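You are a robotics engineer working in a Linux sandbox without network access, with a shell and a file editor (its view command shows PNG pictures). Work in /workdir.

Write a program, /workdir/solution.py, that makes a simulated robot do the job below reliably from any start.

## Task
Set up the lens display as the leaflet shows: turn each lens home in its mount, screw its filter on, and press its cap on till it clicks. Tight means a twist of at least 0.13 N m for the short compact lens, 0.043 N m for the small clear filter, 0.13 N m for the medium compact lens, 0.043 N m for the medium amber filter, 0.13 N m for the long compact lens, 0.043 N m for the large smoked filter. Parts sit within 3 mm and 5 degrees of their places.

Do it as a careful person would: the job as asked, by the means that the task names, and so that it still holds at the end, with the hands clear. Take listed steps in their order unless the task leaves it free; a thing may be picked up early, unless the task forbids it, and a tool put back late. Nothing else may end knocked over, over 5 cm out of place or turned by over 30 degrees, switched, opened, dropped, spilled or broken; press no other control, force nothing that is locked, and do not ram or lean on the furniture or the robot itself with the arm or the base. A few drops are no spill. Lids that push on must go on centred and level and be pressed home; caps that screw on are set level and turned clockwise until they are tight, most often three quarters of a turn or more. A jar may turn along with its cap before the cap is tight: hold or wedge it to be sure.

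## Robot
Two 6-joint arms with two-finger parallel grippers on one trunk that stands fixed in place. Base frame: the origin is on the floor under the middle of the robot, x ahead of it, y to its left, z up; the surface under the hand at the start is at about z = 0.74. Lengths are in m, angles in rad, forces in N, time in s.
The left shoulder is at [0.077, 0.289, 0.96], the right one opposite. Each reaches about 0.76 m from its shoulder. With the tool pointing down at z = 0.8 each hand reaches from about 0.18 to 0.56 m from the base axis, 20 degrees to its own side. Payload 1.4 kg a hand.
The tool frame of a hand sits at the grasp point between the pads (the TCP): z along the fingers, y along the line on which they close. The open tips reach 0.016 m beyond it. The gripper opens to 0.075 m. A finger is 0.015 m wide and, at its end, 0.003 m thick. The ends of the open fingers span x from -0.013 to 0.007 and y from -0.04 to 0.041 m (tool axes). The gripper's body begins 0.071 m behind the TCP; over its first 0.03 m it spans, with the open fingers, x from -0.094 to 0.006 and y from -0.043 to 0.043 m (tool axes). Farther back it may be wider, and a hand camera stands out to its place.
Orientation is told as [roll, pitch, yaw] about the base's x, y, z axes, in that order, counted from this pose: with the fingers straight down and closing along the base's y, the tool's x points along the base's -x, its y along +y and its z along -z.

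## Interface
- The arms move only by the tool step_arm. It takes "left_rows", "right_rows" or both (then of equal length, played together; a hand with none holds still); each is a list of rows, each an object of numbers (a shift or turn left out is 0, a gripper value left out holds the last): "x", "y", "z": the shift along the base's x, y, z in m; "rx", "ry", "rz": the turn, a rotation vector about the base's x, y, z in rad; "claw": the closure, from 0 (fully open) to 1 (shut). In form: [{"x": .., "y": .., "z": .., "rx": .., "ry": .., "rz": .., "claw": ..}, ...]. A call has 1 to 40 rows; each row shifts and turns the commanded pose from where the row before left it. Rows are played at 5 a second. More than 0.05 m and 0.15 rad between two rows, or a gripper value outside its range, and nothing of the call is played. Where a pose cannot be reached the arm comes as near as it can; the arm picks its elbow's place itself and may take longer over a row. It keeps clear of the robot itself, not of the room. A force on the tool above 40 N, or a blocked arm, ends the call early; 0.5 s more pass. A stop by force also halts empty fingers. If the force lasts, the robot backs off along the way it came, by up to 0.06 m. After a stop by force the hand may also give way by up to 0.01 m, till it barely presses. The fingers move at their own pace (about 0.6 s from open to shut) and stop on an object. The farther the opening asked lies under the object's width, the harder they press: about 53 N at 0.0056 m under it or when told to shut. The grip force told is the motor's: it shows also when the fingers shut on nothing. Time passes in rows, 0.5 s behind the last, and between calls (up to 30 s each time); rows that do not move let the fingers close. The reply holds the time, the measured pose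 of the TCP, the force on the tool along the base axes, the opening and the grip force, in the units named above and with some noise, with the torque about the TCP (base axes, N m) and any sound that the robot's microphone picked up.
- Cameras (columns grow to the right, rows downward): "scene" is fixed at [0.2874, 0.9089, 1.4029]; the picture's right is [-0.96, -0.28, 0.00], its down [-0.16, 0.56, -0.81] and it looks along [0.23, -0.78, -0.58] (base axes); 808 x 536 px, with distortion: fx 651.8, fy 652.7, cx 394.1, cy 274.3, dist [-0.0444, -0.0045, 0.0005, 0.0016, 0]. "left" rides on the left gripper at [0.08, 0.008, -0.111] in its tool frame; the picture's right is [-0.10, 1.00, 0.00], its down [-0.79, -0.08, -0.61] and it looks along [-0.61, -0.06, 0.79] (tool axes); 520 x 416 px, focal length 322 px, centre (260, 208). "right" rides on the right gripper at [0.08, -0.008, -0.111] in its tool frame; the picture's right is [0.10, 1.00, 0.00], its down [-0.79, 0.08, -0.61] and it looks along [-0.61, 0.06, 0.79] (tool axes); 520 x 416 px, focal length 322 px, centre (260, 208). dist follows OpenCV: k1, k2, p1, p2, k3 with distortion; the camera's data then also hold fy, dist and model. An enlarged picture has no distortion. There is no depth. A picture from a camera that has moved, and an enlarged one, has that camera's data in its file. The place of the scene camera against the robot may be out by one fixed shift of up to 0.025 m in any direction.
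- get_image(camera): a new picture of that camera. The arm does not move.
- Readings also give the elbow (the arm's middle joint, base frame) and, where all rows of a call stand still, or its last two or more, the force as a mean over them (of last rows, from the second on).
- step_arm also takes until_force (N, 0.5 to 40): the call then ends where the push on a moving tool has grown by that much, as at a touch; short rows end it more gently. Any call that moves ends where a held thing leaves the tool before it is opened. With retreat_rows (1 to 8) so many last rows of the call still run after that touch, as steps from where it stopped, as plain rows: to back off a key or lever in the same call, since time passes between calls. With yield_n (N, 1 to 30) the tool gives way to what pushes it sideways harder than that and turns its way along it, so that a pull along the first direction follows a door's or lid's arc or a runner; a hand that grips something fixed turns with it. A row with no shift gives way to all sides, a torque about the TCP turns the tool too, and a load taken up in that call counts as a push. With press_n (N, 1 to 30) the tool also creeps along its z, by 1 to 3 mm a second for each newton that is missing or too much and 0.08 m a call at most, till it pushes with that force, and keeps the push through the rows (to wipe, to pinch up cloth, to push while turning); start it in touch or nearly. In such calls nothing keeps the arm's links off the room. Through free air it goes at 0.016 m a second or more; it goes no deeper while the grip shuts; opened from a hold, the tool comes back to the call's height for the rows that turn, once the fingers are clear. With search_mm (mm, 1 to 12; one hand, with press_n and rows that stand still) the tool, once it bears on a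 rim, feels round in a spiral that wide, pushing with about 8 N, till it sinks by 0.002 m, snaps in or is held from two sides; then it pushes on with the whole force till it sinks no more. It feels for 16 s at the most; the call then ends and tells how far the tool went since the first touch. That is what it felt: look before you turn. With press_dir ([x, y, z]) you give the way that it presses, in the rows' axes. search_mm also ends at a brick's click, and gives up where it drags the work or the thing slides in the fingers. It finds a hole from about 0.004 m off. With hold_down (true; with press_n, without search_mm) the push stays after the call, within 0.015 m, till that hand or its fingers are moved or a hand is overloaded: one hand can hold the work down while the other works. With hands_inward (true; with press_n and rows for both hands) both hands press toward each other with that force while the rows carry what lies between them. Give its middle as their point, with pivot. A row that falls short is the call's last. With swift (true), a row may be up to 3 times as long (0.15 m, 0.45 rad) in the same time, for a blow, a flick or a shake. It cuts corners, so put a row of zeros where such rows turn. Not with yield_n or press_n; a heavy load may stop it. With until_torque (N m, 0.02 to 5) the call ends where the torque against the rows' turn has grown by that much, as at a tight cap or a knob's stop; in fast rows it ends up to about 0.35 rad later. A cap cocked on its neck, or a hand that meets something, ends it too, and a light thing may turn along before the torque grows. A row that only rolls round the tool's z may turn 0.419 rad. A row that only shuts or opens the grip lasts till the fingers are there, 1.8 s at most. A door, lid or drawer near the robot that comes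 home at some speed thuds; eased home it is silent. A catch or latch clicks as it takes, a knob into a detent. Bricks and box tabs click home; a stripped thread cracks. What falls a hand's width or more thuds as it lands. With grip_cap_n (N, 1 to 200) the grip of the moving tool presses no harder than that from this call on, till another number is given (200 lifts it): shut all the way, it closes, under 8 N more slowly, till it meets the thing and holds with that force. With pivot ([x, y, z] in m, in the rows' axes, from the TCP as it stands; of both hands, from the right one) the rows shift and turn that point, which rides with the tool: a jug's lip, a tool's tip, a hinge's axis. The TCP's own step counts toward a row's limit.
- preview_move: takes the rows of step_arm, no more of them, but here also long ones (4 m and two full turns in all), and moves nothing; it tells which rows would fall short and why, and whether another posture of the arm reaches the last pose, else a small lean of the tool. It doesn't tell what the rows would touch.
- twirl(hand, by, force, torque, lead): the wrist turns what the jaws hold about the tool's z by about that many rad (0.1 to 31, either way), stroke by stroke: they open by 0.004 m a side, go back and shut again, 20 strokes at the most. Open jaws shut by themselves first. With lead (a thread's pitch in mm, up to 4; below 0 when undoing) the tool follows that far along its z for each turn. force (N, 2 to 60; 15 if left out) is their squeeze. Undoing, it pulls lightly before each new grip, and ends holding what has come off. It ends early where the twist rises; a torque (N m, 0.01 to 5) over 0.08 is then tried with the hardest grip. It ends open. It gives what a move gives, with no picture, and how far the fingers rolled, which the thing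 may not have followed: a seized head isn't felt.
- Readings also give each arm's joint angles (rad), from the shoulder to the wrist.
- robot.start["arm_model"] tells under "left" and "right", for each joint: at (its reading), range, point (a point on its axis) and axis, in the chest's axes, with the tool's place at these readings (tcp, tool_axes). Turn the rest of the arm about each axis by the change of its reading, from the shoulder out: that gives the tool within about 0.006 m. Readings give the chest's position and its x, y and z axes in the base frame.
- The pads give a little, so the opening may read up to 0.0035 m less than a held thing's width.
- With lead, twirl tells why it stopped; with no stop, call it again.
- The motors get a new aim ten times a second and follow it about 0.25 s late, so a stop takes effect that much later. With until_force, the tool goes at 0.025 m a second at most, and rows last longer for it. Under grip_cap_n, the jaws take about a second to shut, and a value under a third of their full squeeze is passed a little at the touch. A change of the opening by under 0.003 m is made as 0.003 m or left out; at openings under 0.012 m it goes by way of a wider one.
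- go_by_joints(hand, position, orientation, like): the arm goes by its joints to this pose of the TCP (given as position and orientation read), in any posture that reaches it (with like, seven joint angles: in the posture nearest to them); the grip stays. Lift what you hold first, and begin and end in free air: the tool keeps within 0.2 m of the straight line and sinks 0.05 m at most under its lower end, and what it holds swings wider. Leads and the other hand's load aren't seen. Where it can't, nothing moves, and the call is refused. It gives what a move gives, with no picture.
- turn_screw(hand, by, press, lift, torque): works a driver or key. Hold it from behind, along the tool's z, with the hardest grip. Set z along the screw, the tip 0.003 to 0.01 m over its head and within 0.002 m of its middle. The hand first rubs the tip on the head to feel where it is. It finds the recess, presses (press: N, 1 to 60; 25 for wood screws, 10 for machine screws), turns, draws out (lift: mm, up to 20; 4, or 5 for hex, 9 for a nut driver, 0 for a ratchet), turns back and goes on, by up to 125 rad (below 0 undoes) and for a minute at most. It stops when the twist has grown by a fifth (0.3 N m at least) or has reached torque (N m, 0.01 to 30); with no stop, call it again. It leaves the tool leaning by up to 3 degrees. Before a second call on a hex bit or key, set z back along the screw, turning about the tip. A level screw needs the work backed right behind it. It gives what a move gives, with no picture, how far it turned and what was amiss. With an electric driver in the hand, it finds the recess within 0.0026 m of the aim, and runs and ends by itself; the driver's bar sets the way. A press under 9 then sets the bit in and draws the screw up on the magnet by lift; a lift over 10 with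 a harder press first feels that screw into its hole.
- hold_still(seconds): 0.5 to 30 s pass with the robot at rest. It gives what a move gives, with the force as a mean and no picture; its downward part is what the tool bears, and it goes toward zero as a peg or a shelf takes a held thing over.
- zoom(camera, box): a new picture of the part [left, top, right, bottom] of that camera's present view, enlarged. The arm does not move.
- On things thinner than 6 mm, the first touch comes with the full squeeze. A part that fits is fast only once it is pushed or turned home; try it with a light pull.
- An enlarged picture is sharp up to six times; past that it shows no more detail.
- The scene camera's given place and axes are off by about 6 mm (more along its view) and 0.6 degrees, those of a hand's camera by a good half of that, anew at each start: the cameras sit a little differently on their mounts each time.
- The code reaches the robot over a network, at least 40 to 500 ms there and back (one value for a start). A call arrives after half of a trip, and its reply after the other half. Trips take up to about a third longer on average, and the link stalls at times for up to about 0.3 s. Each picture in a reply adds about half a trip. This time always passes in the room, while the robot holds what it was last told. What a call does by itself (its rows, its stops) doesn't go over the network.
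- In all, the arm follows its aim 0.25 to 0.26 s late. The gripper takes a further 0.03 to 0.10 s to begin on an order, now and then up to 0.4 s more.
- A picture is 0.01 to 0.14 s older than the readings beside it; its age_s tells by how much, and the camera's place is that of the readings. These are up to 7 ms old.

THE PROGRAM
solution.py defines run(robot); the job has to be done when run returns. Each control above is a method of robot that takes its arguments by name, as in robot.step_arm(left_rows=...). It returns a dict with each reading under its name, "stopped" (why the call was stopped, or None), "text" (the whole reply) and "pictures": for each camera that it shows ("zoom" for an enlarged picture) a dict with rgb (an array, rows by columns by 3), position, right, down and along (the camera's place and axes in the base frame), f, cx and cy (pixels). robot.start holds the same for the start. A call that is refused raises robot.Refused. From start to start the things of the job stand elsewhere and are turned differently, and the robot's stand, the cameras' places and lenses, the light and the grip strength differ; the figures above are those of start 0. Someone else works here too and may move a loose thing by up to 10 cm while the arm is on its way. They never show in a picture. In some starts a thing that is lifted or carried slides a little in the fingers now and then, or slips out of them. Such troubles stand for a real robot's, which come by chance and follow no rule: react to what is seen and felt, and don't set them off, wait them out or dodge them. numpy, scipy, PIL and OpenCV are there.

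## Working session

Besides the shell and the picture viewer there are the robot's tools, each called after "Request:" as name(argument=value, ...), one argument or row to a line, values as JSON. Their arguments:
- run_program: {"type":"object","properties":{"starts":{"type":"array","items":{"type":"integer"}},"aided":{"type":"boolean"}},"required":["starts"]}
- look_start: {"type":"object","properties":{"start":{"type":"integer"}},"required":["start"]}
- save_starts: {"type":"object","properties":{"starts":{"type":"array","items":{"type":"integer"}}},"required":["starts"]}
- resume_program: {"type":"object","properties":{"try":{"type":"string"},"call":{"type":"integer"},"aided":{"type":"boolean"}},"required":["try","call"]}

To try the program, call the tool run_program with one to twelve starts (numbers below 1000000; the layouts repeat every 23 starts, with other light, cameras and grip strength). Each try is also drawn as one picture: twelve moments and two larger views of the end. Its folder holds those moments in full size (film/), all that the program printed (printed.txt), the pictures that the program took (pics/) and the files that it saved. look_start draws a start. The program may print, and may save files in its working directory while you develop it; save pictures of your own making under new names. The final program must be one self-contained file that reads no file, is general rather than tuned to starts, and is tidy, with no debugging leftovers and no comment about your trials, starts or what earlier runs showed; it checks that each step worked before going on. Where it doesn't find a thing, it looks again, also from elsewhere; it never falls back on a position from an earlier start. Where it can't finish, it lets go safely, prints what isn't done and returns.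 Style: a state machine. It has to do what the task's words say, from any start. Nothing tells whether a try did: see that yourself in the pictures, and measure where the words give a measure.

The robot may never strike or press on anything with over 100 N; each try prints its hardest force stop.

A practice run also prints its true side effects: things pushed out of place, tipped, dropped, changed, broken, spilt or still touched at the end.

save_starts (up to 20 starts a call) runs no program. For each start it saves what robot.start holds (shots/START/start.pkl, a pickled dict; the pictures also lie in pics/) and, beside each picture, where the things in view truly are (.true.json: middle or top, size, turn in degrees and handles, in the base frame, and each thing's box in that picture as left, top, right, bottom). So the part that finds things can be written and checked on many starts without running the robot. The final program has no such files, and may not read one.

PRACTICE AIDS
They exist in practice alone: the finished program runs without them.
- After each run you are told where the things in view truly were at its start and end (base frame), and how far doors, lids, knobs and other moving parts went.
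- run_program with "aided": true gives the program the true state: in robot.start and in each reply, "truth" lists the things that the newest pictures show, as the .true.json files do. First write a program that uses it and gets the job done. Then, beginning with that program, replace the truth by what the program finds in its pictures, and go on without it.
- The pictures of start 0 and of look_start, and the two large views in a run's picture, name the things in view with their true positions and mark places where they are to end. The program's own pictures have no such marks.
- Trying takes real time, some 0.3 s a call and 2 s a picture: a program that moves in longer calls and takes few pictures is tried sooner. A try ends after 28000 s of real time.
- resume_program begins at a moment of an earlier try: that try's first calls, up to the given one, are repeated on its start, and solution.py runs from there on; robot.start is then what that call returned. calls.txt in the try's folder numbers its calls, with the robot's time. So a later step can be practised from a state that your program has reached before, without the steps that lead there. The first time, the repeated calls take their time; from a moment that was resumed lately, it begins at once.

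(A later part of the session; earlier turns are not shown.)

```bash
cd /workdir/src; cat p2_*.py p3_*.py
```

```text
# ---------------------------------------------------------------------------------------------------------------
# Pictures and edge models
# ---------------------------------------------------------------------------------------------------------------

SPOKES = spokes(72)


def camera_of(picture):
    u, _, v = np.linalg.svd(np.stack([picture["right"], picture["down"], picture["along"]], 1))
    return Pose(picture["position"], u @ v)


def white_of(rgb):
    """The colour of the bare table top, which fills the brighter part of a picture."""
    pixels = rgb[::4, ::4].reshape(-1, 3).astype(float)
    total = pixels.sum(1)
    low, high = np.percentile(total, [65, 92])
    return np.median(pixels[(total >= low) & (total <= high)], 0)


class View:
    """A picture with its camera. `screens` are convex point sets that hide what lies behind them."""

    def __init__(self, picture, camera, white, screens=()):
        self.rgb, self.camera, self.white, self.screens = picture["rgb"], camera, white, screens
        self.f, self.centre = float(picture["f"]), np.array([picture["cx"], picture["cy"]], float)
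        self.size = np.array(self.rgb.shape[1::-1])

    @cached_property
    def maps(self):
        r, g, b = cv2.split(cv2.GaussianBlur(self.rgb.astype(np.float32), (0, 0), 0.7) / np.float32(self.white))
        return {"light": (r + g + b) / 3,
                "yellow": np.minimum(r, g) - b - 0.5 * np.abs(r - g),
                "green": 1.5 * (g - np.maximum(r, b)),
                "blue": b - 0.5 * (r + g),
                "amber": 2 * np.minimum(r - g, g - b)}

    @cached_property
    def blind(self):
        mask = np.zeros(self.rgb.shape[:2], np.float32)
        for points in self.screens:
            cv2.fillConvexPoly(mask, cv2.convexHull(np.int32(self.project(points))), 1)
        return mask

    def tint(self, colour):
        """How strongly each pixel has the colour, from 0 to 1."""
        return np.clip((self.maps[colour] / (self.maps["light"] + 0.08) - 0.2) / 0.3, 0, 1) * (1 - self.blind)

    def project(self, points):
        d = (points - self.camera.p) @ self.camera.R
        return self.centre + self.f * d[..., :2] / np.maximum(d[..., 2:], 1e-3)

    def scale(self, point):
        """Pixels to the metre at this point."""
        return self.f / length(point - self.camera.p)

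    def at_height(self, uv, z):
        d = np.append((uv - self.centre) / self.f, 1) @ self.camera.R.T
        return self.camera.p + d * (z - self.camera.p[2]) / min(d[2], -1e-3)

    @staticmethod
    def sample(image, uv):
        flat = np.float32(uv - 0.5).reshape(-1, 2)
        rows = np.concatenate([flat, np.zeros((1024 - len(flat) % 1024, 2), np.float32)]).reshape(-1, 1024, 2)
        values = cv2.remap(image, rows, None, cv2.INTER_LINEAR, borderMode=cv2.BORDER_REPLICATE)
        return values.ravel()[:len(flat)].reshape(uv.shape[:-1])

    def shows(self, uv):
        return ((uv > 2) & (uv < self.size - 2)).all(-1) & (self.sample(self.blind, uv) < 0.5)


def meets(eye, points, pose, cylinders, beyond=False):
    """Which sight lines from the eye to the points, or beyond, pass through (radius, low, high) cylinders."""
    o, d = pose.inverse() @ eye, (points - eye) @ pose.R
    level = np.maximum(d[:, 0] ** 2 + d[:, 1] ** 2, 1e-12)
    nearest = -(d[:, :2] @ o[:2]) / level
    miss = o[:2] @ o[:2] - nearest ** 2 * level
    climb = np.where(np.abs(d[:, 2]) < 1e-9, 1e-9, d[:, 2])
    hit = np.zeros(len(points), bool)
    for radius, low, high in cylinders:
        half = np.sqrt(np.maximum(radius ** 2 - miss, 0) / level)
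        first, second = (low - o[2]) / climb, (high - o[2]) / climb
        enter = np.maximum(nearest - half, np.minimum(first, second))
        leave = np.minimum(nearest + half, np.maximum(first, second))
        hit |= (enter < leave) & (leave > 0) & (beyond | (enter < 0.995))
    return hit


class Edges:
    """Edge points of a model with their tangents; `rise` points to the side where the named map is higher."""

    def __init__(self, points, tangents, rise, channel, silhouette=False):
        self.points, self.tangents, self.rise = np.broadcast_arrays(points, tangents, rise)
        self.channel, self.silhouette = channel, silhouette

    def where(self, keep):
        return Edges(self.points[keep], self.tangents[keep], self.rise[keep], self.channel, self.silhouette)

    def seen_in(self, view, pose, others):
        """The points that neither the hand nor other things cover, with their pixels and the normals there."""
        points = pose @ self.points
        uv = view.project(points)
        keep = view.shows(uv)
        for other in others:
            wider = [(r + 0.0008, low - 0.0008, high + 0.0008) for r, low, high in other.cylinders]
            keep &= ~meets(view.camera.p, points, other.pose, wider, beyond=self.silhouette)
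        along = unit(view.project(points + 1e-4 * self.tangents @ pose.R.T) - uv)
        normal = along[:, ::-1] * [-1, 1]
        normal *= np.where(((view.project(points + 1e-4 * self.rise @ pose.R.T) - uv) * normal).sum(1) < 0, -1, 1)[:, None]
        return self.points[keep], uv[keep], normal[keep]


def circle(radius, z, rise, channel, centre=np.zeros(3)):
    return Edges(centre + SPOKES * radius + UP * z, np.cross(UP, SPOKES), rise, channel)


def facing(eye, radius, z, centre=np.zeros(3)):
    """For each spoke, the cosine between it and the way to the eye."""
    return (unit(eye - centre - SPOKES * radius - UP * z) * SPOKES).sum(1)


def silhouette(cylinders, eye):
    """The outline of a dark stack of cylinders."""
    points, tangents, outward = [], [], []
    for radius, low, high in cylinders:
        for z, up in ((low, -1.0), (high, 1.0)):
            keep = (facing(eye, radius, z) > 0) != (up * (eye[2] - z) > 0)
            points.append(SPOKES[keep] * radius + UP * z)
            tangents.append(np.cross(UP, SPOKES[keep]))
            outward.append(SPOKES[keep] + UP * up)
        if length(eye[:2]) > radius * 1.05:
            heights = np.arange(low + 0.001, high, 0.002)[:, None]
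            for sign in (-1, 1):
                out = turn(UP, sign * math.acos(radius / length(eye[:2]))) @ unit(eye * [1, 1, 0])
                points.append(out * radius + heights * UP)
                tangents.append(0 * heights + UP)
                outward.append(0 * heights + out)
    points, tangents, outward = map(np.concatenate, (points, tangents, outward))
    side = unit(np.cross(tangents, points - eye))
    side *= np.sign((side * outward).sum(1))[:, None]
    free = ~meets(eye, points + side * 0.0002, Pose(), cylinders, beyond=True)
    return Edges(points, tangents, side, "light", silhouette=True).where(free)


def seek_edges(view, channel, uv, normal, span, scale):
    """Looks for a rising edge within `span` pixels of each point; gives where it is and how clear it is."""
    step = max(0.5, span / 20)
    t = np.arange(-math.ceil(span / step) - 3, math.ceil(span / step) + 4) * step
    beside = np.array([[-1], [0], [1]]) * np.clip(scale * 0.0004, 0.7, 2.0) * (normal[:, ::-1] * [1, -1])[:, None]
    lines = uv[:, None] + t[:, None] * normal[:, None]
    value = view.sample(view.maps[channel], lines[:, :, None] + beside[:, None]).mean(2)
    slope = value[:, 4:] - value[:, :-4]
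    contrast = slope / (view.sample(view.maps["light"], lines)[:, 2:-2] + 0.06)
    peak = (slope[:, 1:-1] >= slope[:, :-2]) & (slope[:, 1:-1] > slope[:, 2:]) & (contrast[:, 1:-1] > 0.07)
    strength = np.minimum(contrast, 0.5) * np.sqrt(np.clip(slope, 0, 0.25))
    score = peak * strength[:, 1:-1] * np.exp(-(t[3:-3] / span) ** 2)
    i, k = np.arange(len(uv)), score.argmax(1) + 1
    before, top, after = slope[i, k - 1], slope[i, k], slope[i, k + 1]
    offset = t[k + 2] + step * np.clip(0.5 * (before - after) / np.minimum(before - 2 * top + after, -1e-6), -1, 1)
    return uv + offset[:, None] * normal, (score.max(1) > 0) * np.clip(contrast[i, k] / 0.25, 0, 1)


class Fit:
    """A fitted pose; per map, how many edge points were looked for and how many were found in their places."""

    def __init__(self, pose, sought=None, found=None, information=None):
        self.pose, self.sought, self.found, self.information = pose, sought or {}, found or {}, information

    def count(self, channel=None):
        return self.found.get(channel, 0) if channel else sum(self.found.values())

    def share(self, channel=None):
        return self.count(channel) / max(self.sought.get(channel, 0) if channel else sum(self.sought.values()), 1)


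def fit_pose(views, shape, pose, reaches, spread, others=(), prior=None):
    """Moves the shape till its edges lie on those of the views; `spread` is how far it may stray from the prior."""
    prior = pose if prior is None else prior
    stiffness = np.diag(1 / np.square(spread)) if np.ndim(spread) == 1 else np.linalg.inv(spread)
    fit = Fit(pose)
    for reach in reaches:
        hits = []
        for view in views:
            scale = view.scale(pose.p)
            for edges in shape.edges(pose.inverse() @ view.camera.p):
                points, uv, normal = edges.seen_in(view, pose, others)
                if len(points):
                    uv, weight = seek_edges(view, edges.channel, uv, normal, max(reach * scale, 1.5), scale)
                    hits.append((view, edges.channel, points, uv, normal, weight, scale))
        for _ in range(4):
            fit, pull = Fit(pose, information=np.zeros((6, 6))), np.zeros(6)
            turns = np.eye(3) - shape.is_round * np.outer(pose.axis, pose.axis)
            for view, channel, points, uv, normal, weight, scale in hits:
                points = pose @ points
                d = (points - view.camera.p) @ view.camera.R
                error = ((uv - view.project(points)) * normal).sum(1)
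                push = np.column_stack([normal, -(normal * d[:, :2]).sum(1) / d[:, 2]]) * view.f / d[:, 2:]
                push = push @ view.camera.R.T
                J = np.column_stack([push, np.cross(points - pose.p, push) @ turns])
                w = weight / (1 + (error / max(0.3 * reach * scale, 0.5)) ** 2) ** 2 / (0.64 + (0.0003 * scale) ** 2)
                fit.information += (J * w[:, None]).T @ J
                pull += J.T @ (w * error)
                good = (weight > 0) & (np.abs(error) < max(0.0004 * scale, 0.8))
                fit.sought[channel] = fit.sought.get(channel, 0) + len(good)
                fit.found[channel] = fit.found.get(channel, 0) + int(good.sum())
            fit.pose = pose = pose.moved(np.linalg.solve(fit.information + stiffness, pull + stiffness @ pose.gap_to(prior)))
    return fit


def slide(view, shape, pose, reach, others=()):
    """Shifts the shape across the picture by up to `reach` metres; gives the best match and its pose."""
    scale = view.scale(pose.p)
    step = max(1.0, scale * max(0.0008, reach / 16))
    offsets = np.arange(-round(reach * scale / step), round(reach * scale / step) + 1) * step
    shifts = np.stack(grid(offsets, offsets), 1)
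    score, count = np.zeros(len(shifts)), 0
    for edges in shape.edges(pose.inverse() @ view.camera.p):
        _, uv, normal = edges.where(slice(None, None, 2)).seen_in(view, pose, others)
        high, low = (shifts[:, None] + uv + sign * step * normal for sign in (1, -1))
        rise = view.sample(view.maps[edges.channel], high) - view.sample(view.maps[edges.channel], low)
        level = view.sample(view.maps["light"], high) + 0.08
        score += (np.clip(rise / level, -0.15, 0.4) * (view.sample(view.blind, high) < 0.5)).sum(1)
        count += len(uv)
    best = score.argmax()
    depth = (pose.p - view.camera.p) @ view.camera.axis
    return score[best] / max(count, 20), pose.shifted(view.camera.R[:, :2] @ shifts[best] * depth / view.f)


# ---------------------------------------------------------------------------------------------------------------
# The things of the job
# ---------------------------------------------------------------------------------------------------------------

def cylinder_distance(points, radius, low, high):
    out = length(points[..., :2]) - radius
    over = np.abs(points[..., 2] - (low + high) / 2) - (high - low) / 2
    return np.hypot(np.maximum(out, 0), np.maximum(over, 0)) + np.minimum(np.maximum(out, over), 0)


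class Part:
    """A round part. Its origin is the middle of its front face and its z points out of that face."""
    is_round = True

    def __init__(self, name, radius, height, weight, cylinders):
        self.name, self.radius, self.height, self.weight, self.cylinders = name, radius, height, weight, cylinders
        self.pose = None
        self.base = self.rider = None
        self.lifted = self.seated = self.done = False

    @property
    def middle(self):
        return self.pose @ (UP * -self.height / 2)

    def distance(self, points):
        return cylinder_distance((points - self.pose.p) @ self.pose.R, self.radius, -self.height, 0)

    def lens(self):
        """The lens that this part is, or belongs on."""
        return self.base.lens() if isinstance(self.base, Part) else self

    def riders(self):
        """The parts that sit on this one."""
        return [self.rider, *self.rider.riders()] if self.rider and self.rider.seated else []

    def hull(self):
        """Points on the rims of the part, in its own frame."""
        (barrel, shoulder, _), (foot, _, _) = self.cylinders[-2:]
        return np.concatenate([spokes(10) * r + UP * z for r, z in ((self.radius, 0), (barrel, shoulder), (foot, -self.height))])

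    def resting_height(self, axis):
        """Height of the origin when the part stands on the table with its axis this way."""
        return TABLE + max(r * length(axis[:2]) - z * axis[2] for r, low, high in self.cylinders for z in (low, high))

    def grip(self, heading, lean, depth):
        """Tool poses in the part's frame; the pads meet its axis `depth` behind the front face."""
        R, (pad, raised) = tool_axes(heading, lean), self.pad(np.asarray(lean))
        return Pose(np.multiply.outer(raised - depth, UP) - (R @ pad[..., None])[..., 0], R)


class Lens(Part):
    BAND = (-0.007, -0.00175)
    entry, slack, most_turn, twist = 0.006, 0, 200 * DEG, 0.17

    def __init__(self, name, radius, height, colour):
        knurl, rear = -(height - 0.006) / 2, 0.0078 - height
        self.barrel = [(radius - 0.0011, self.BAND[1], 0), (radius - 0.0002, *self.BAND),
                       (radius, knurl, self.BAND[0]), (radius - 0.0007, rear, knurl)]
        super().__init__(name, radius, height, 25 * height, self.barrel + [(0.017, -height, rear)])
        self.colour, self.bite = colour, min(height / 3, 0.02)

    def edges(self, eye):
        radius = self.radius - 0.0002
        band = [circle(radius, z, UP * up, self.colour).where(facing(eye, radius, z) > 0.12)
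                for z, up in zip(self.BAND, (1, -1))]
        cylinders, top = list(self.cylinders), 0
        for disc in self.riders():
            top += disc.rise + disc.slack
            cylinders += [(r, low + top, high + top) for r, low, high in disc.cylinders[:1]]
        outline = silhouette(cylinders, eye)
        mirrors_table = not self.lifted and length(eye) < 0.2 and unit(eye)[2] > 0.7
        lowest = self.BAND[0] - 0.001 if mirrors_table else -self.height
        edges = band + [outline.where((length(outline.points[:, :2]) > 0.02) & (outline.points[:, 2] > lowest))]
        if self.seated:
            deck = Rail.DECK - Rail.FLOOR - self.height
            ring = circle(Rail.RING, deck, -SPOKES, self.colour)
            solid = [(r + 0.0004, low, high) for r, low, high in cylinders + [(Rail.COLLAR, deck, deck + 0.008)]]
            edges.append(ring.where(~meets(eye, ring.points, Pose(), solid)))
        return edges

    def pad(self, lean):
        """The point of the pads that meets the axis, and how far it lies above the depth of the grip."""
        return np.array([-0.002, 0, 0.005]), 0 * lean

    def seat(self):
        """Where the lens belongs, on its rail."""
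        return self.base.mount(self.colour).shifted(UP * self.height)

    def matches(self, fit):
        return (fit.share() > (0.4 if self.lifted else 0.5) and fit.count() > 45
                and fit.count(self.colour) >= 0.4 * fit.sought.get(self.colour, 0) - 4)


class Disc(Part):
    """A filter or a cap: a thin ring to grip, with a thread or a plug under it."""

    def __init__(self, name, radius, ring, plug, bevel):
        super().__init__(name, radius, ring + plug, 0.1, [(radius, -ring, -bevel), (radius - 0.002, -ring - plug, -ring)])
        self.ring, self.entry, self.bite = ring, plug, 0.0055

    def edges(self, eye):
        return [silhouette(self.cylinders[:1], eye)]

    def pad(self, lean):
        x = -0.002 + 0.005 * np.minimum(lean / (35 * DEG), 1)
        return np.multiply.outer(x, X) + UP * Fingers.TIP, (0.0065 - x) * np.sin(lean)

    def seat(self):
        """Where the disc belongs: `rise` above the front of its base."""
        return Pose(self.base.pose.p + UP * self.rise)

    def matches(self, fit):
        return fit.share() > 0.45 and fit.count() > 22


class Filter(Disc):
    rise, most_turn, twist = 0.0081, 1250 * DEG, 0.1

    def __init__(self, name, radius, glass):
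        super().__init__(name, radius, 0.007, 0.0025, 0)
        self.glass = glass
        self.bores = [(radius - 0.0017, 0), (radius - 0.0036, -0.0034), (radius - 0.0036, -self.height)]

    @property
    def slack(self):
        """How far it stands proud before it is screwed down."""
        return 0 if self.done else 0.0013

    def edges(self, eye):
        """The outline and, where light comes through the glass, the edge of that bright window."""
        edges = super().edges(eye)
        if self.glass != "smoked" and not self.seated and eye[2] > 0.01:
            for radius, z in self.bores:
                rim = circle(radius, z, -SPOKES, "amber" if self.glass == "amber" else "light")
                open_view = [length((eye + (rim.points - eye) * (level - eye[2]) / (z - eye[2]))[:, :2]) < bore
                             for bore, level in self.bores if level != z]
                edges.append(rim.where(np.all(open_view, 0)))
        return edges


class Cap(Disc):
    rise, slack = 0.0064, 0

    def __init__(self, name, radius):
        super().__init__(name, radius, 0.006, 0.003, 0.0009)


class Rail:
    """Three mounts in a row. The origin is on the table under the middle one and x runs along the row."""
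    name = "lens display rail"
    SPACING, DECK, FLOOR, TOP = 0.0929, 0.0156, 0.018, 0.0232
    RING, COLLAR, BORE = 0.0292, 0.0242, 0.0188
    HALF_SIZE = np.array([0.145, 0.056, 0.024])
    cylinders, is_round = (), False

    def __init__(self):
        self.pose, self.colours = None, ()

    def centre(self, colour):
        return X * self.SPACING * (self.colours.index(colour) - 1)

    def mount(self, colour):
        return Pose(self.pose @ (self.centre(colour) + UP * self.FLOOR))

    def edges(self, eye):
        edges = []
        for colour in self.colours:
            centre = self.centre(colour)
            ring = circle(self.RING, self.DECK, -SPOKES, colour, centre)
            open_view = ~meets(eye, ring.points, Pose(centre), [(self.COLLAR + 0.0015, self.DECK, self.TOP)])
            near = facing(eye, self.COLLAR, self.TOP, centre) > 0
            edges += [ring.where(open_view),
                      circle(self.COLLAR, self.TOP, SPOKES, colour, centre).where(open_view),
                      circle(self.BORE, self.TOP, SPOKES, "light", centre).where(near)]
        return edges

    def distance(self, points):
        beyond = np.abs((points - self.pose.p) @ self.pose.R) - self.HALF_SIZE
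        return length(np.maximum(beyond, 0)) + np.minimum(beyond.max(-1), 0)

    def matches(self, fit):
        return fit.share() > 0.45 and max(fit.count(colour) for colour in self.colours) > 20


def make_things():
    """The rail, and the parts in the leaflet's order."""
    rail = Rail()
    lenses = [Lens("short lens", 0.025, 0.040, "yellow"), Lens("medium lens", 0.027, 0.054, "green"),
              Lens("long lens", 0.029, 0.078, "blue")]
    filters = [Filter("clear filter", 0.0205, "clear"), Filter("amber filter", 0.024, "amber"),
               Filter("smoked filter", 0.027, "smoked")]
    caps = [Cap("small cap", 0.0209), Cap("medium cap", 0.0244), Cap("large cap", 0.0274)]
    for lens, glass, cap in zip(lenses, filters, caps):
        lens.base, glass.base, cap.base = rail, lens, glass
        lens.rider, glass.rider = glass, cap
    return rail, lenses + filters + caps


class Bore:
    """The dark hole of a mount, against which a lens's outline does not show."""
    cylinders = [(Rail.BORE + 0.0005, 0.005, 0.0055)]

    def __init__(self, pose):
        self.pose = pose


class Table:
    @staticmethod
    def distance(points):
        return points[..., 2] - TABLE


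class Leaflet:
    """The leaning wall that stands for the leaflet at the back of the table."""

    @staticmethod
    def distance(points):
        return np.maximum(0.65 + 0.4 * (points[..., 2] - TABLE) - points[..., 0], np.abs(points[..., 1] - 0.15) - 0.25)


class Fingers:
    """The gripper in its tool frame at a given opening."""
    TIP, is_round = 0.016, False
    FRONT = np.array([[0.0065, 0.0032, 0.014], [0.0065, 0.0043, 0.008], [0.0065, 0.0057, 0], [0.0065, 0.0073, -0.008],
                      [0.0065, 0.0093, -0.016], [0.0065, 0.0154, -0.03], [0.0065, 0.0227, -0.045],
                      [0.0065, 0.034, -0.066]])
    BACK = np.array([[-0.0065, 0, 0.0135], [-0.0188, 0.0001, 0], [-0.0325, 0.0011, -0.015], [-0.0459, 0.002, -0.03],
                     [-0.078, 0.003, -0.066]])
    END = np.array([[-0.004, 0.0003, TIP], [0.004, 0.0003, TIP], [0.0065, 0.001, TIP], [0.0065, 0.002, TIP]])

    def __init__(self, gap):
        self.gap = gap

    def placed(self, points, side):
        return (points + Y * self.gap / 2) * [1, side, 1]

    def edges(self, eye):
        edges = []
        for side in (-1, 1):
            for corners, count, rise in ((self.FRONT[:6], 40, Y * side), (self.BACK[:4], 30, -Y * side),
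                                         (self.END[:2], 8, -Y * side), (self.END[2:], 6, UP)):
                along = np.concatenate([[0], np.cumsum(length(np.diff(corners, axis=0)))])
                points = np.stack([np.interp(np.linspace(0, along[-1], count), along, c) for c in corners.T], 1)
                points = self.placed(points, side)
                edges.append(Edges(points, unit(np.gradient(points, axis=0)), rise, "light"))
        return edges

    def screens(self, margin):
        """Convex point sets that cover the gripper as its camera sees it."""
        tip = np.concatenate([self.END, self.FRONT[:5], self.BACK[:3], self.FRONT[4:5] * [1, 0, 1]])
        root = np.concatenate([self.FRONT[4:], self.BACK[2:], self.FRONT[4:] * [1, 0, 1]])
        body = np.stack(grid([-0.094, 0.008], [-0.06, 0.06], [-0.085, -0.062]), 1)
        pad = np.concatenate([np.eye(3), -np.eye(3)])[:, None] * margin
        return [(points + pad).reshape(-1, 3)
                for points in [body] + [self.placed(piece, side) for piece in (tip, root) for side in (-1, 1)]]

    def points(self):
        """Points on the fingers' edges."""
        corners = np.concatenate([self.END[[0, 3]], self.FRONT[[2, 4, 5, 6, 7]], self.BACK[1:]])
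        return np.concatenate([self.placed(corners, side) for side in (-1, 1)])
```

```bash
cd /workdir/src; cat p4_*.py p5_*.py
```

```text
# ---------------------------------------------------------------------------------------------------------------
# Finding things whose place is not known
# ---------------------------------------------------------------------------------------------------------------

WORK_AREA = ((0.2, 0.88), (-0.7, 0.8))
COLOURS = ("yellow", "green", "blue")
LEVEL = (0.01, 0.01, 0.006, 0.02, 0.02, 0.1)
LOOSE = (0.015, 0.015, 0.008, 0.2, 0.2, 0.2)


def in_work_area(point):
    return all(low < value < high for value, (low, high) in zip(point, WORK_AREA))


def plan_view(view, z, step):
    """A level grid of points over the work area at this height, with their pixels and whether these show."""
    xs, ys = (np.arange(low, high, step) for low, high in WORK_AREA)
    points = np.stack(grid(xs, ys, [z]), 1).reshape(len(xs), len(ys), 3)
    uv = view.project(points)
    return points, uv, view.shows(uv)


def peaks(score, floor, apart, count):
    """Indices of the highest local maxima of a map."""
    score = np.float32(score)
    where = np.argwhere((score >= cv2.dilate(score, np.ones((apart, apart), np.uint8))) & (score > floor))
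    return sorted(map(tuple, where), key=lambda index: -score[index])[:count]


def find_rail(view, rail):
    """Looks for coloured rings at the mounts' spacing. Gives a fit and the order of the colours, or None."""
    step = 0.002
    points, uv, shown = plan_view(view, TABLE + rail.DECK + 0.002, step)
    radius = np.hypot(*np.mgrid[-21:22, -21:22]) * step
    on, off = (radius > 0.023) & (radius < 0.031), (radius < 0.016) | ((radius > 0.036) & (radius < 0.042))
    rings = {}
    for colour in COLOURS:
        score = cv2.filter2D(view.sample(view.tint(colour), uv) * shown, -1, on / on.sum() - 2 * off / off.sum())
        rings[colour] = [points[index] for index in peaks(score, 0.12, 21, 3)]
    best = None
    for first, second in itertools.combinations(COLOURS, 2):
        third, = set(COLOURS) - {first, second}
        for a, b in itertools.product(rings[first], rings[second]):
            spaces = round(length(b - a) / rail.SPACING)
            if spaces not in (1, 2) or abs(length(b - a) - spaces * rail.SPACING) > 0.012:
                continue
            choices = ([((first, third, second), (a + b) / 2)] if spaces == 2 else
                       [((first, second, third), b), ((third, first, second), a)])
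            for colours, middle in choices:
                trial = Rail()
                trial.colours = colours
                pose = Pose([*middle[:2], TABLE], turn(UP, math.atan2(*(b - a)[1::-1])))
                fit = fit_pose([view], trial, pose, (0.004, 0.003, 0.002, 0.001), LEVEL)
                counts = sorted(fit.count(colour) for colour in colours)
                if trial.matches(fit) and counts[0] > 8 and counts[1] > 20 and (best is None or fit.count() > best[0].count()):
                    best = fit, colours
    return best


def lens_attitudes():
    """Upright, leaning, lying and upside down."""
    return [UP, *(UP * 0.94 + spokes(6) * 0.34), *spokes(24), -UP]


def match_lens(view, lens, pixel, others):
    """The best fit of the lens with the visible arc of its coloured band about this pixel."""
    guesses, ray = [], unit(view.at_height(pixel, TABLE) - view.camera.p)
    for axis in lens_attitudes():
        across = unit(axis * (ray @ axis) - ray)
        arc = across * 0.78 * lens.radius + axis * np.mean(lens.BAND)
        pose = pointing(view.at_height(pixel, lens.resting_height(axis) + arc[2]) - arc, axis)
        guesses.append(slide(view, lens, pose, 0.7 * lens.radius, others))
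    fits = []
    for _, pose in sorted(guesses, key=lambda guess: -guess[0])[:4]:
        pose = Pose(view.at_height(view.project(pose.p), lens.resting_height(pose.axis)), pose.R)
        fits.append(fit_pose([view], lens, pose, (0.005, 0.003, 0.002, 0.001), LOOSE, others))
    return max(fits, key=lambda fit: fit.count() * fit.share() + fit.count(lens.colour))


def band_pixels(view, lens, rail, others):
    """The middles of the patches that have the colour of the lens's band, apart from the mounts."""
    mask = np.uint8(view.tint(lens.colour) > 0.4)
    _, _, stats, middles = cv2.connectedComponentsWithStats(mask)
    pixels = []
    for index in 1 + np.argsort(-stats[1:, cv2.CC_STAT_AREA])[:12]:
        pixel = middles[index] + 0.5
        place = view.at_height(pixel, TABLE + rail.DECK)
        area = stats[index, cv2.CC_STAT_AREA] / view.scale(place) ** 2
        on_mount = rail.pose is not None and length(place - rail.mount(lens.colour).p) < 0.034
        covered = any(meets(view.camera.p, place[None], other.pose, other.cylinders, True)[0] for other in others)
        if in_work_area(view.at_height(pixel, TABLE + 0.04)) and 2e-5 < area < 2e-3 and not on_mount and not covered:
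            pixels.append(pixel)
    return pixels[:4]


def face_of(view, disc, pose):
    """What the middle of a disc looks like: its brightness, its amber tint and how much lettering it has."""
    points = np.stack(grid(*[np.arange(-0.016, 0.0161, 0.0005)] * 2, [-0.001]), 1)
    uv = view.project(pose @ points[length(points) < 0.62 * disc.radius])
    uv = uv[view.shows(uv)]
    if len(uv) < 800:
        return None
    light = view.maps["light"]
    size = 2 * int(0.002 * view.scale(pose.p)) + 3
    marks = cv2.morphologyEx(light, cv2.MORPH_TOPHAT, np.ones((size, size), np.uint8))
    level = np.median(view.sample(light, uv))
    return level, view.sample(view.tint("amber"), uv).mean(), np.percentile(view.sample(marks, uv), 90) / (level + 0.05)


def looks_like(view, disc, pose):
    """Whether the face at this pose is that of this kind of disc; None if too little of it shows."""
    face = face_of(view, disc, pose)
    if face is None:
        return None
    level, amber, lettering = face
    if isinstance(disc, Cap):
        return bool(amber < 0.3 < lettering)
    return bool({"amber": amber > 0.3, "clear": max(amber, lettering) < 0.3 and level > 0.24,
                 "smoked": max(amber, lettering) < 0.3 and level < 0.4}[disc.glass])


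def dark_rings(view, radius, z, others):
    """Places where a dark ring of this radius may lie with its top at this height."""
    points, uv, shown = plan_view(view, z, 0.002)
    light = view.maps["light"]
    dark = np.float32((view.sample(light, uv) < 0.6) & shown)
    rim = np.abs(np.hypot(*np.mgrid[-15:16, -15:16]) * 0.002 - radius + 0.002) < 0.001
    likely = cv2.filter2D(dark, -1, rim / rim.sum()) > 0.6
    centres, out = points[likely][:, None], spokes(32)
    lower = UP * 0.0065 * (((view.camera.p - centres) * out).sum(2, keepdims=True) > 0)
    inner, outer = (view.project(centres + out * (radius + by) - lower) for by in (-0.0015, 0.0018))
    low, high = view.sample(light, inner), view.sample(light, outer)
    score = np.zeros(likely.shape)
    score[likely] = (np.clip((high - low) / (high + 0.05), -0.1, 0.3) * view.shows(outer)).mean(1)
    places = [points[index] for index in peaks(score, 0.09, 11, 14)]
    return [place for place in places
            if not any(meets(view.camera.p, place[None], other.pose, other.cylinders, True)[0] for other in others)]


def find_discs(view, discs, others):
    """Fits for those of the discs that lie face up in the view; of two on one place, the better one."""
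    found = []
    for disc in discs:
        for place in dark_rings(view, disc.radius, TABLE + 0.019, others):
            if looks_like(view, disc, Pose(place)):
                pose = slide(view, disc, Pose(place), 0.004, others)[1]
                fit = fit_pose([view], disc, pose, (0.002, 0.0015, 0.001), LEVEL, others)
                if disc.matches(fit) and looks_like(view, disc, fit.pose):
                    found.append((disc, fit))
    return [(disc, fit) for disc, fit in found
            if not any(length(rival.pose.p - fit.pose.p) < 0.03 and rival.share() > fit.share() for _, rival in found)]


def free_spots(views):
    """Places well inside the stretches of table that the views show bare."""
    step, bare, marked = 0.004, False, False
    for view in views:
        points, uv, shown = plan_view(view, TABLE, step)
        shown &= (view.sample(cv2.dilate(view.blind, np.ones((11, 11))), uv) < 0.5) & (view.scale(points) > 550)
        light = view.maps["light"]
        contrast = cv2.morphologyEx(light, cv2.MORPH_GRADIENT, np.ones((5, 5))) / (light + 0.1)
        bare |= shown & (view.sample(light, uv) > 0.6)
        marked |= shown & (view.sample(contrast, uv) > 0.25)
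    room = cv2.distanceTransform(np.pad(np.uint8(bare & ~marked), 1), cv2.DIST_L2, 5)[1:-1, 1:-1] * step
    points, room = points[::10, ::10].reshape(-1, 3), room[::10, ::10].ravel()
    return points[(room > 0.055) & (points[:, 0] < 0.6)]


# ---------------------------------------------------------------------------------------------------------------
# One arm: its corrected readings, its camera and its moves
# ---------------------------------------------------------------------------------------------------------------

class Trouble(Exception):
    """A step did not work; the message says how."""


OPEN = 0.075
STIFFNESS = np.array([80, 80, 80, 10, 10, 10.0])
BACKLASH = np.array([0.17, 0.55, 0.25, 0.3, 0.25, 0.3]) * DEG
MOST_LEAD = BACKLASH + 1.3 * DEG
LIFT = np.array([0, -1, 0.25, 0.75, 0, 0])
BODY = np.concatenate([
    np.stack(grid([-0.088, -0.044, 0], [-0.04, 0, 0.04], [-0.077, -0.098], [0.007]), 1),
    [[0.08, 0, -0.111, 0.022], [0.045, 0, -0.125, 0.014], [0.01, 0, -0.135, 0.014],
     [-0.044, 0, -0.125, 0.036], [-0.044, 0, -0.17, 0.04]]])


def eased(count):
    """Fractions of a move that starts and ends gently."""
    return 0.5 - 0.5 * np.cos(np.arange(1, count + 1) * math.pi / count)


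def wrench(force=(0, 0, 0), torque=(0, 0, 0)):
    return np.concatenate([force, torque]).astype(float)


def wrist_sag(q):
    return np.multiply.outer(0.02 * np.sin(q[..., 1:4].sum(-1)), np.eye(6)[3])


class Arm:
    """Joint angles `q` are as the motors read them; poses are corrected by the calibration."""

    def __init__(self, robot, hand):
        self.robot, self.hand = robot, hand
        self.offsets, self.shift = np.zeros(6), np.zeros(3)
        self.held = self.hold = self.sound = None
        self.note(robot.start)
        self.aim, self.load = self.q, wrench()
        picture = robot.start["pictures"][hand]
        self.given_mount = self.mount = forward(hand, self.q).inverse() @ camera_of(picture)
        self.white = white_of(picture["rgb"])
        self.lens = View(picture, Pose(), self.white)

    # Readings

    def note(self, reply):
        self.reply = reply
        roll, pitch, yaw = reply[self.hand + "_orientation"]
        axes = turn(UP, yaw) @ turn(Y, pitch) @ turn(X, roll) @ FINGERS_DOWN
        self.q = inverse(self.hand, Pose(reply[self.hand + "_position"], axes))
        self.gap = reply[self.hand + "_finger_gap"]
        for line in reply["text"].splitlines():
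            if line.startswith("heard:"):
                self.sound = line.split()[-1]

    def pose_at(self, q):
        return forward(self.hand, q + self.offsets + wrist_sag(q)).shifted(self.shift)

    def joints(self, pose):
        q = inverse(self.hand, pose.shifted(-self.shift))
        return q - self.offsets - wrist_sag(q)

    @property
    def pose(self):
        return self.pose_at(self.q)

    def heading_to(self, point):
        return math.atan2(*(point - SHOULDER[self.hand])[1::-1])

    def room(self, q):
        """How far the nearest joint is from its stop; a nearly straight elbow counts as at its stop."""
        return np.minimum(q - JOINT_LOW - np.eye(6)[2] * 0.12, JOINT_HIGH - q).min(-1)

    # Pictures

    def view_of(self, picture, gap):
        tool = self.pose_at(inverse(self.hand, camera_of(picture) @ self.given_mount.inverse()))
        return View(picture, tool @ self.mount, self.white, [tool @ s for s in Fingers(gap).screens(0.0012)])

    def picture(self, box=None):
        if box is None:
            picture = self.robot.get_image(camera=self.hand)["pictures"][self.hand]
        else:
            picture = self.robot.zoom(camera=self.hand, box=box)["pictures"]["zoom"]
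        self.q = inverse(self.hand, camera_of(picture) @ self.given_mount.inverse())
        return picture

    def look(self, points=None, margin=0.0):
        """A view, enlarged round the points if there are any."""
        box = None
        if points is not None:
            box = box_round(self.lens, (self.pose @ self.mount).inverse() @ points, margin)
        return self.view_of(self.picture(box), self.gap)

    # Commands

    def sync(self):
        """Gives the aim as a whole pose, for the robot's sum of the rows drifts away from it."""
        pose = forward(self.hand, self.aim)
        angles = Rotation.from_matrix(pose.R @ FINGERS_DOWN).as_euler("xyz")
        self.note(self.robot.go_by_joints(hand=self.hand, position=pose.p.tolist(), orientation=angles.tolist(),
                                          like=self.reply[self.hand + "_joint angles"]))
        if self.reply["stopped"]:
            self.aim, self.load = self.q, wrench()

    def send(self, aims, gap=None, **options):
        """Plays joint aims as rows. Gives the reason if the robot stopped early."""
        poses = forward(self.hand, np.array([self.aim, *aims]))
        rows = []
        for step in poses[:-1].gap_to(poses[1:]):
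            count = int(max(length(step[:3]) / 0.049, length(step[3:]) / 0.149)) + 1
            rows += [dict(zip(("x", "y", "z", "rx", "ry", "rz"), (step / count).tolist())) for _ in range(count)]
        if gap is not None:
            rows[0]["claw"] = float(np.clip(1 - gap / OPEN, 0, 1))
        for first in range(0, len(rows), 40):
            self.note(self.robot.step_arm(**{self.hand + "_rows": rows[first:first + 40]}, **options))
            if self.reply["stopped"]:
                self.aim, self.load = self.q, wrench()
                return self.reply["stopped"]
        self.aim = np.array(aims[-1])
        return None

    def give(self, q, load):
        """How far the soft joints must be led to exert this wrench."""
        return (jacobian(self.hand, q).swapaxes(-1, -2) @ load[..., None])[..., 0] / STIFFNESS

    def play(self, path, load=None, **options):
        """Follows joint angles, leading each joint by its backlash and by what the load needs."""
        load = wrench() if load is None else load
        if self.held is not None and not self.held.seated:
            load = load + wrench(UP * self.held.weight)
        side = np.clip((self.aim - self.q - self.give(self.q, self.load)) / BACKLASH, -1, 1)
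        ramp = np.minimum(np.arange(1, len(path) + 1) / min(3, len(path)), 1)[:, None]
        aims = path + self.give(path, self.load + (load - self.load) * ramp)
        for aim, step in zip(aims, np.diff([self.q, *path], axis=0)):
            side = np.clip(side + step / 0.002, -1, 1)
            aim += BACKLASH * side
        self.load = load
        return self.send(aims, **options)

    def follow(self, poses, load=None, **options):
        path = self.joints(poses)
        if self.room(path).min() < min(self.room(self.q), 0) - 0.04:
            raise Trouble(f"the way is beyond the {self.hand} arm's reach")
        return self.play(path, load, **options)

    def line(self, goal, pace=0.015, load=None, **options):
        """A straight move of about `pace` metres a row."""
        start = self.pose
        step = start.gap_to(goal)
        count = int(max(length(step[:3]) / pace, length(step[3:]) / 0.07)) + 1
        return self.follow(start.moved(eased(count)[:, None] * step), load, **options)

    def nudge(self, goal, point):
        """One correction towards the goal that leaves alone the joints whose move would hardly matter."""
        lead, steady = self.aim - self.q, self.give(self.q, self.load)
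        error = (self.pose @ Pose(point)).gap_to(goal @ Pose(point))
        error[2] *= 0.7 if error[2] < -0.003 else 1
        weights = np.array([1, 1, 0.7, 0.05, 0.05, 0.02])
        damping = np.array([0.12, 0.08, 0.05, 0.015, 0.015, 0.02]) * (1 if length(error[:3]) < 0.0025 else 0.1)
        J = jacobian(self.hand, self.q)
        J[:3] += np.cross(J[3:].T, self.pose.R @ point).T
        J *= weights[:, None]
        step = np.linalg.solve(J.T @ J + np.diag(damping ** 2), J.T @ (error * weights))
        step *= np.abs(step) * length(J.T) > 0.00025
        way = np.sign(step)
        lead = np.where(way != 0, steady + way * np.maximum(way * (lead - steady), BACKLASH), lead)
        lead = np.clip(lead, steady - MOST_LEAD, steady + MOST_LEAD)
        count = int(length(error[:3]) / 0.004) + 1
        return self.send([self.q + lead + step * (k + 1) / count for k in range(count)])

    def settle(self, goal, across, height, point=np.zeros(3)):
        """Corrects till this point of the tool is where the goal has it, within limits that widen if the joints
        keep sticking and slipping."""
        for tries in range(30):
            error, slack = goal @ point - self.pose @ point, max(1, tries / 10)
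            if length(error[:2]) < across * slack and abs(error[2]) < height * math.sqrt(slack):
                return
            if self.nudge(goal, point):
                break
        raise Trouble("the hand does not get to its place")

    def lower(self, goal, push):
        """Goes down to the goal and on till something bears the hand, and pushes on that."""
        self.line(goal, pace=0.003)
        for load in (wrench(), wrench(UP * -push)):
            for _ in range(6):
                height = self.pose.p[2]
                self.follow(goal.shifted(np.outer(height - goal.p[2] - np.array([0.0015, 0.003]), UP)), load)
                if height - self.pose.p[2] < 0.0012:
                    break

    def press(self, load, rows=2, at=None):
        """Exerts a wrench where the hand is, or at the given pose."""
        q = self.q if at is None else self.joints(at)
        before, self.load = self.load, load
        return self.send([q + self.give(q, before + (load - before) * (k + 1) / rows) for k in range(rows)])

    def placing(self, target):
        """The tool pose, nearest to the present one, that gives the held part the target's place and axis."""
        now = self.pose @ self.hold
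        return Pose(target.p, rot(swing(now.axis, target.axis)) @ now.R) @ self.hold.inverse()

    def set_gap(self, gap, squeeze=None):
        options = {} if squeeze is None else {"grip_cap_n": squeeze}
        self.send([self.aim], gap, **options)

    # Keeping clear

    def clearances(self, tools, gap, obstacles, carried=None):
        """Least distances of the fingers and of the rest of the hand from each obstacle."""
        thin = Fingers(gap).points() if carried is None else np.concatenate([Fingers(gap).points(), carried])
        fingers, body = tools @ thin, tools @ BODY[:, :3]
        return (np.stack([thing.distance(fingers).min(-1) for thing in obstacles], -1),
                np.stack([(thing.distance(body) - BODY[:, 3]).min(-1) for thing in obstacles], -1))

    def travel(self, goal, obstacles, gap=None):
        """Goes to a pose by the joints, in as flat an arch as clears the obstacles."""
        end = self.joints(goal)
        if self.room(end) < -0.04:
            raise Trouble(f"a place is beyond the {self.hand} arm's reach")
        s = np.linspace(0, 1, 41)[:, None]
        arch = np.sin(np.minimum(np.minimum(s, 1 - s) / 0.35, 1) * math.pi / 2)
        lifts = np.array([0, 0.05, 0.1, 0.16, 0.24, 0.34, 0.46, 0.6])
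        paths = self.q + s * (end - self.q) + lifts[:, None, None] * arch * LIFT
        paths[..., 3] = np.minimum(paths[..., 3], max(JOINT_HIGH[3] - 0.05, self.q[3], end[3]))
        tools = self.pose_at(paths)
        carried = None if self.held is None else self.hold @ self.held.hull()
        clear = np.minimum(*self.clearances(tools, max(self.gap, gap or 0), obstacles, carried))
        from_start, from_end = (length(tools.p[0] - tools.p[0, k])[:, None] for k in (0, -1))
        wanted = np.minimum(0.035, np.minimum(clear[0, 0] + 0.25 * from_start, clear[0, -1] + 0.25 * from_end))
        best = (np.maximum(wanted - 0.003 - clear, 0).max((1, 2)) + 0.01 * lifts).argmin()
        steps = tools[best, :-1].gap_to(tools[best, 1:])
        time = np.cumsum([0, *np.maximum(length(steps[:, :3]) / 0.028, length(steps[:, 3:]) / 0.085)])
        moments = eased(int(time[-1]) + 2) * time[-1]
        if self.play(np.stack([np.interp(moments, time, q) for q in paths[best].T], 1), gap=gap):
            raise Trouble(f"the {self.hand} arm was stopped on its way ({self.reply['stopped']})")
        self.sync()


def box_round(view, points, margin):
    """A box of the picture's shape round the pixels of the points, with a margin in metres."""
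    uv = view.project(points)
    low, high = uv.min(0), uv.max(0)
    size = high - low + 2 * margin * view.scale(points.mean(0))
    size = view.size * np.clip((size / view.size).max(), 1 / 6, 1)
    corner = np.clip((low + high - size) / 2, 0, view.size - size)
    return [int(round(value)) for value in (*corner, *(corner + size))]


def calibrate_camera(arm, pictures):
    """Finds where the camera sits, from pictures of the open fingers."""
    fingers = Fingers(OPEN)
    views = [View(picture, arm.given_mount, arm.white) for picture in pictures]
    guesses = [slide(view, fingers, Pose(arm.given_mount.axis * depth), 0.008)[1]
               for view in views for depth in (-0.008, 0, 0.008)]
    spread = (0.005, 0.005, 0.005, 0.002, 0.002, 0.002)
    fit = max((fit_pose(views, fingers, guess, (0.002, 0.001, 0.0006), spread, prior=Pose()) for guess in guesses),
              key=Fit.count)
    if fit.share() < 0.5:
        raise Trouble(f"the {arm.hand} camera does not show the fingers")
    arm.mount = fit.pose.inverse() @ arm.given_mount


def calibrate_joints(arms, rail, sights):
    """Finds the offsets of the arms' readings, and the rail's place, from sights of the rail in many postures.

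    A sight is an arm, its joint readings, the rail's pose in its tool frame and that pose's covariance.
    """
    spread = np.array([*np.array([0.8, 0.6, 0.6, 2, 1.3, 2.2]) * DEG, 0.01, 0.01, 0.01, 0.005, 0.005, 0.005])
    mounts, guess = [arm.mount for arm in arms], rail.pose
    weights = [np.linalg.cholesky(np.linalg.inv(covariance)).T for *_, covariance in sights]

    def errors(x):
        rail.pose = Pose([guess.p[0] + x[-3], guess.p[1] + x[-2], TABLE], turn(UP, x[-1]) @ guess.R)
        parts = []
        for arm, mount, own in zip(arms, mounts, x[:-3].reshape(-1, 12)):
            arm.offsets, arm.shift, arm.mount = own[:6], own[6:9], Pose(R=rot(own[9:])) @ mount
            parts.append(own / spread)
            mine = [(sight, weight) for sight, weight in zip(sights, weights) if sight[0] is arm]
            for (_, q, seen, _), weight in mine:
                tool = arm.pose_at(q)
                parts.append(weight @ (tool @ Pose(R=rot(own[9:])) @ seen).gap_to(rail.pose))
                parts.append((tool.p - forward(arm.hand, q).p) / (0.008 * math.sqrt(len(mine))))
        return np.concatenate(parts)

    errors(least_squares(errors, np.zeros(12 * len(arms) + 3), loss="soft_l1", f_scale=2, x_scale=0.01).x)
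```

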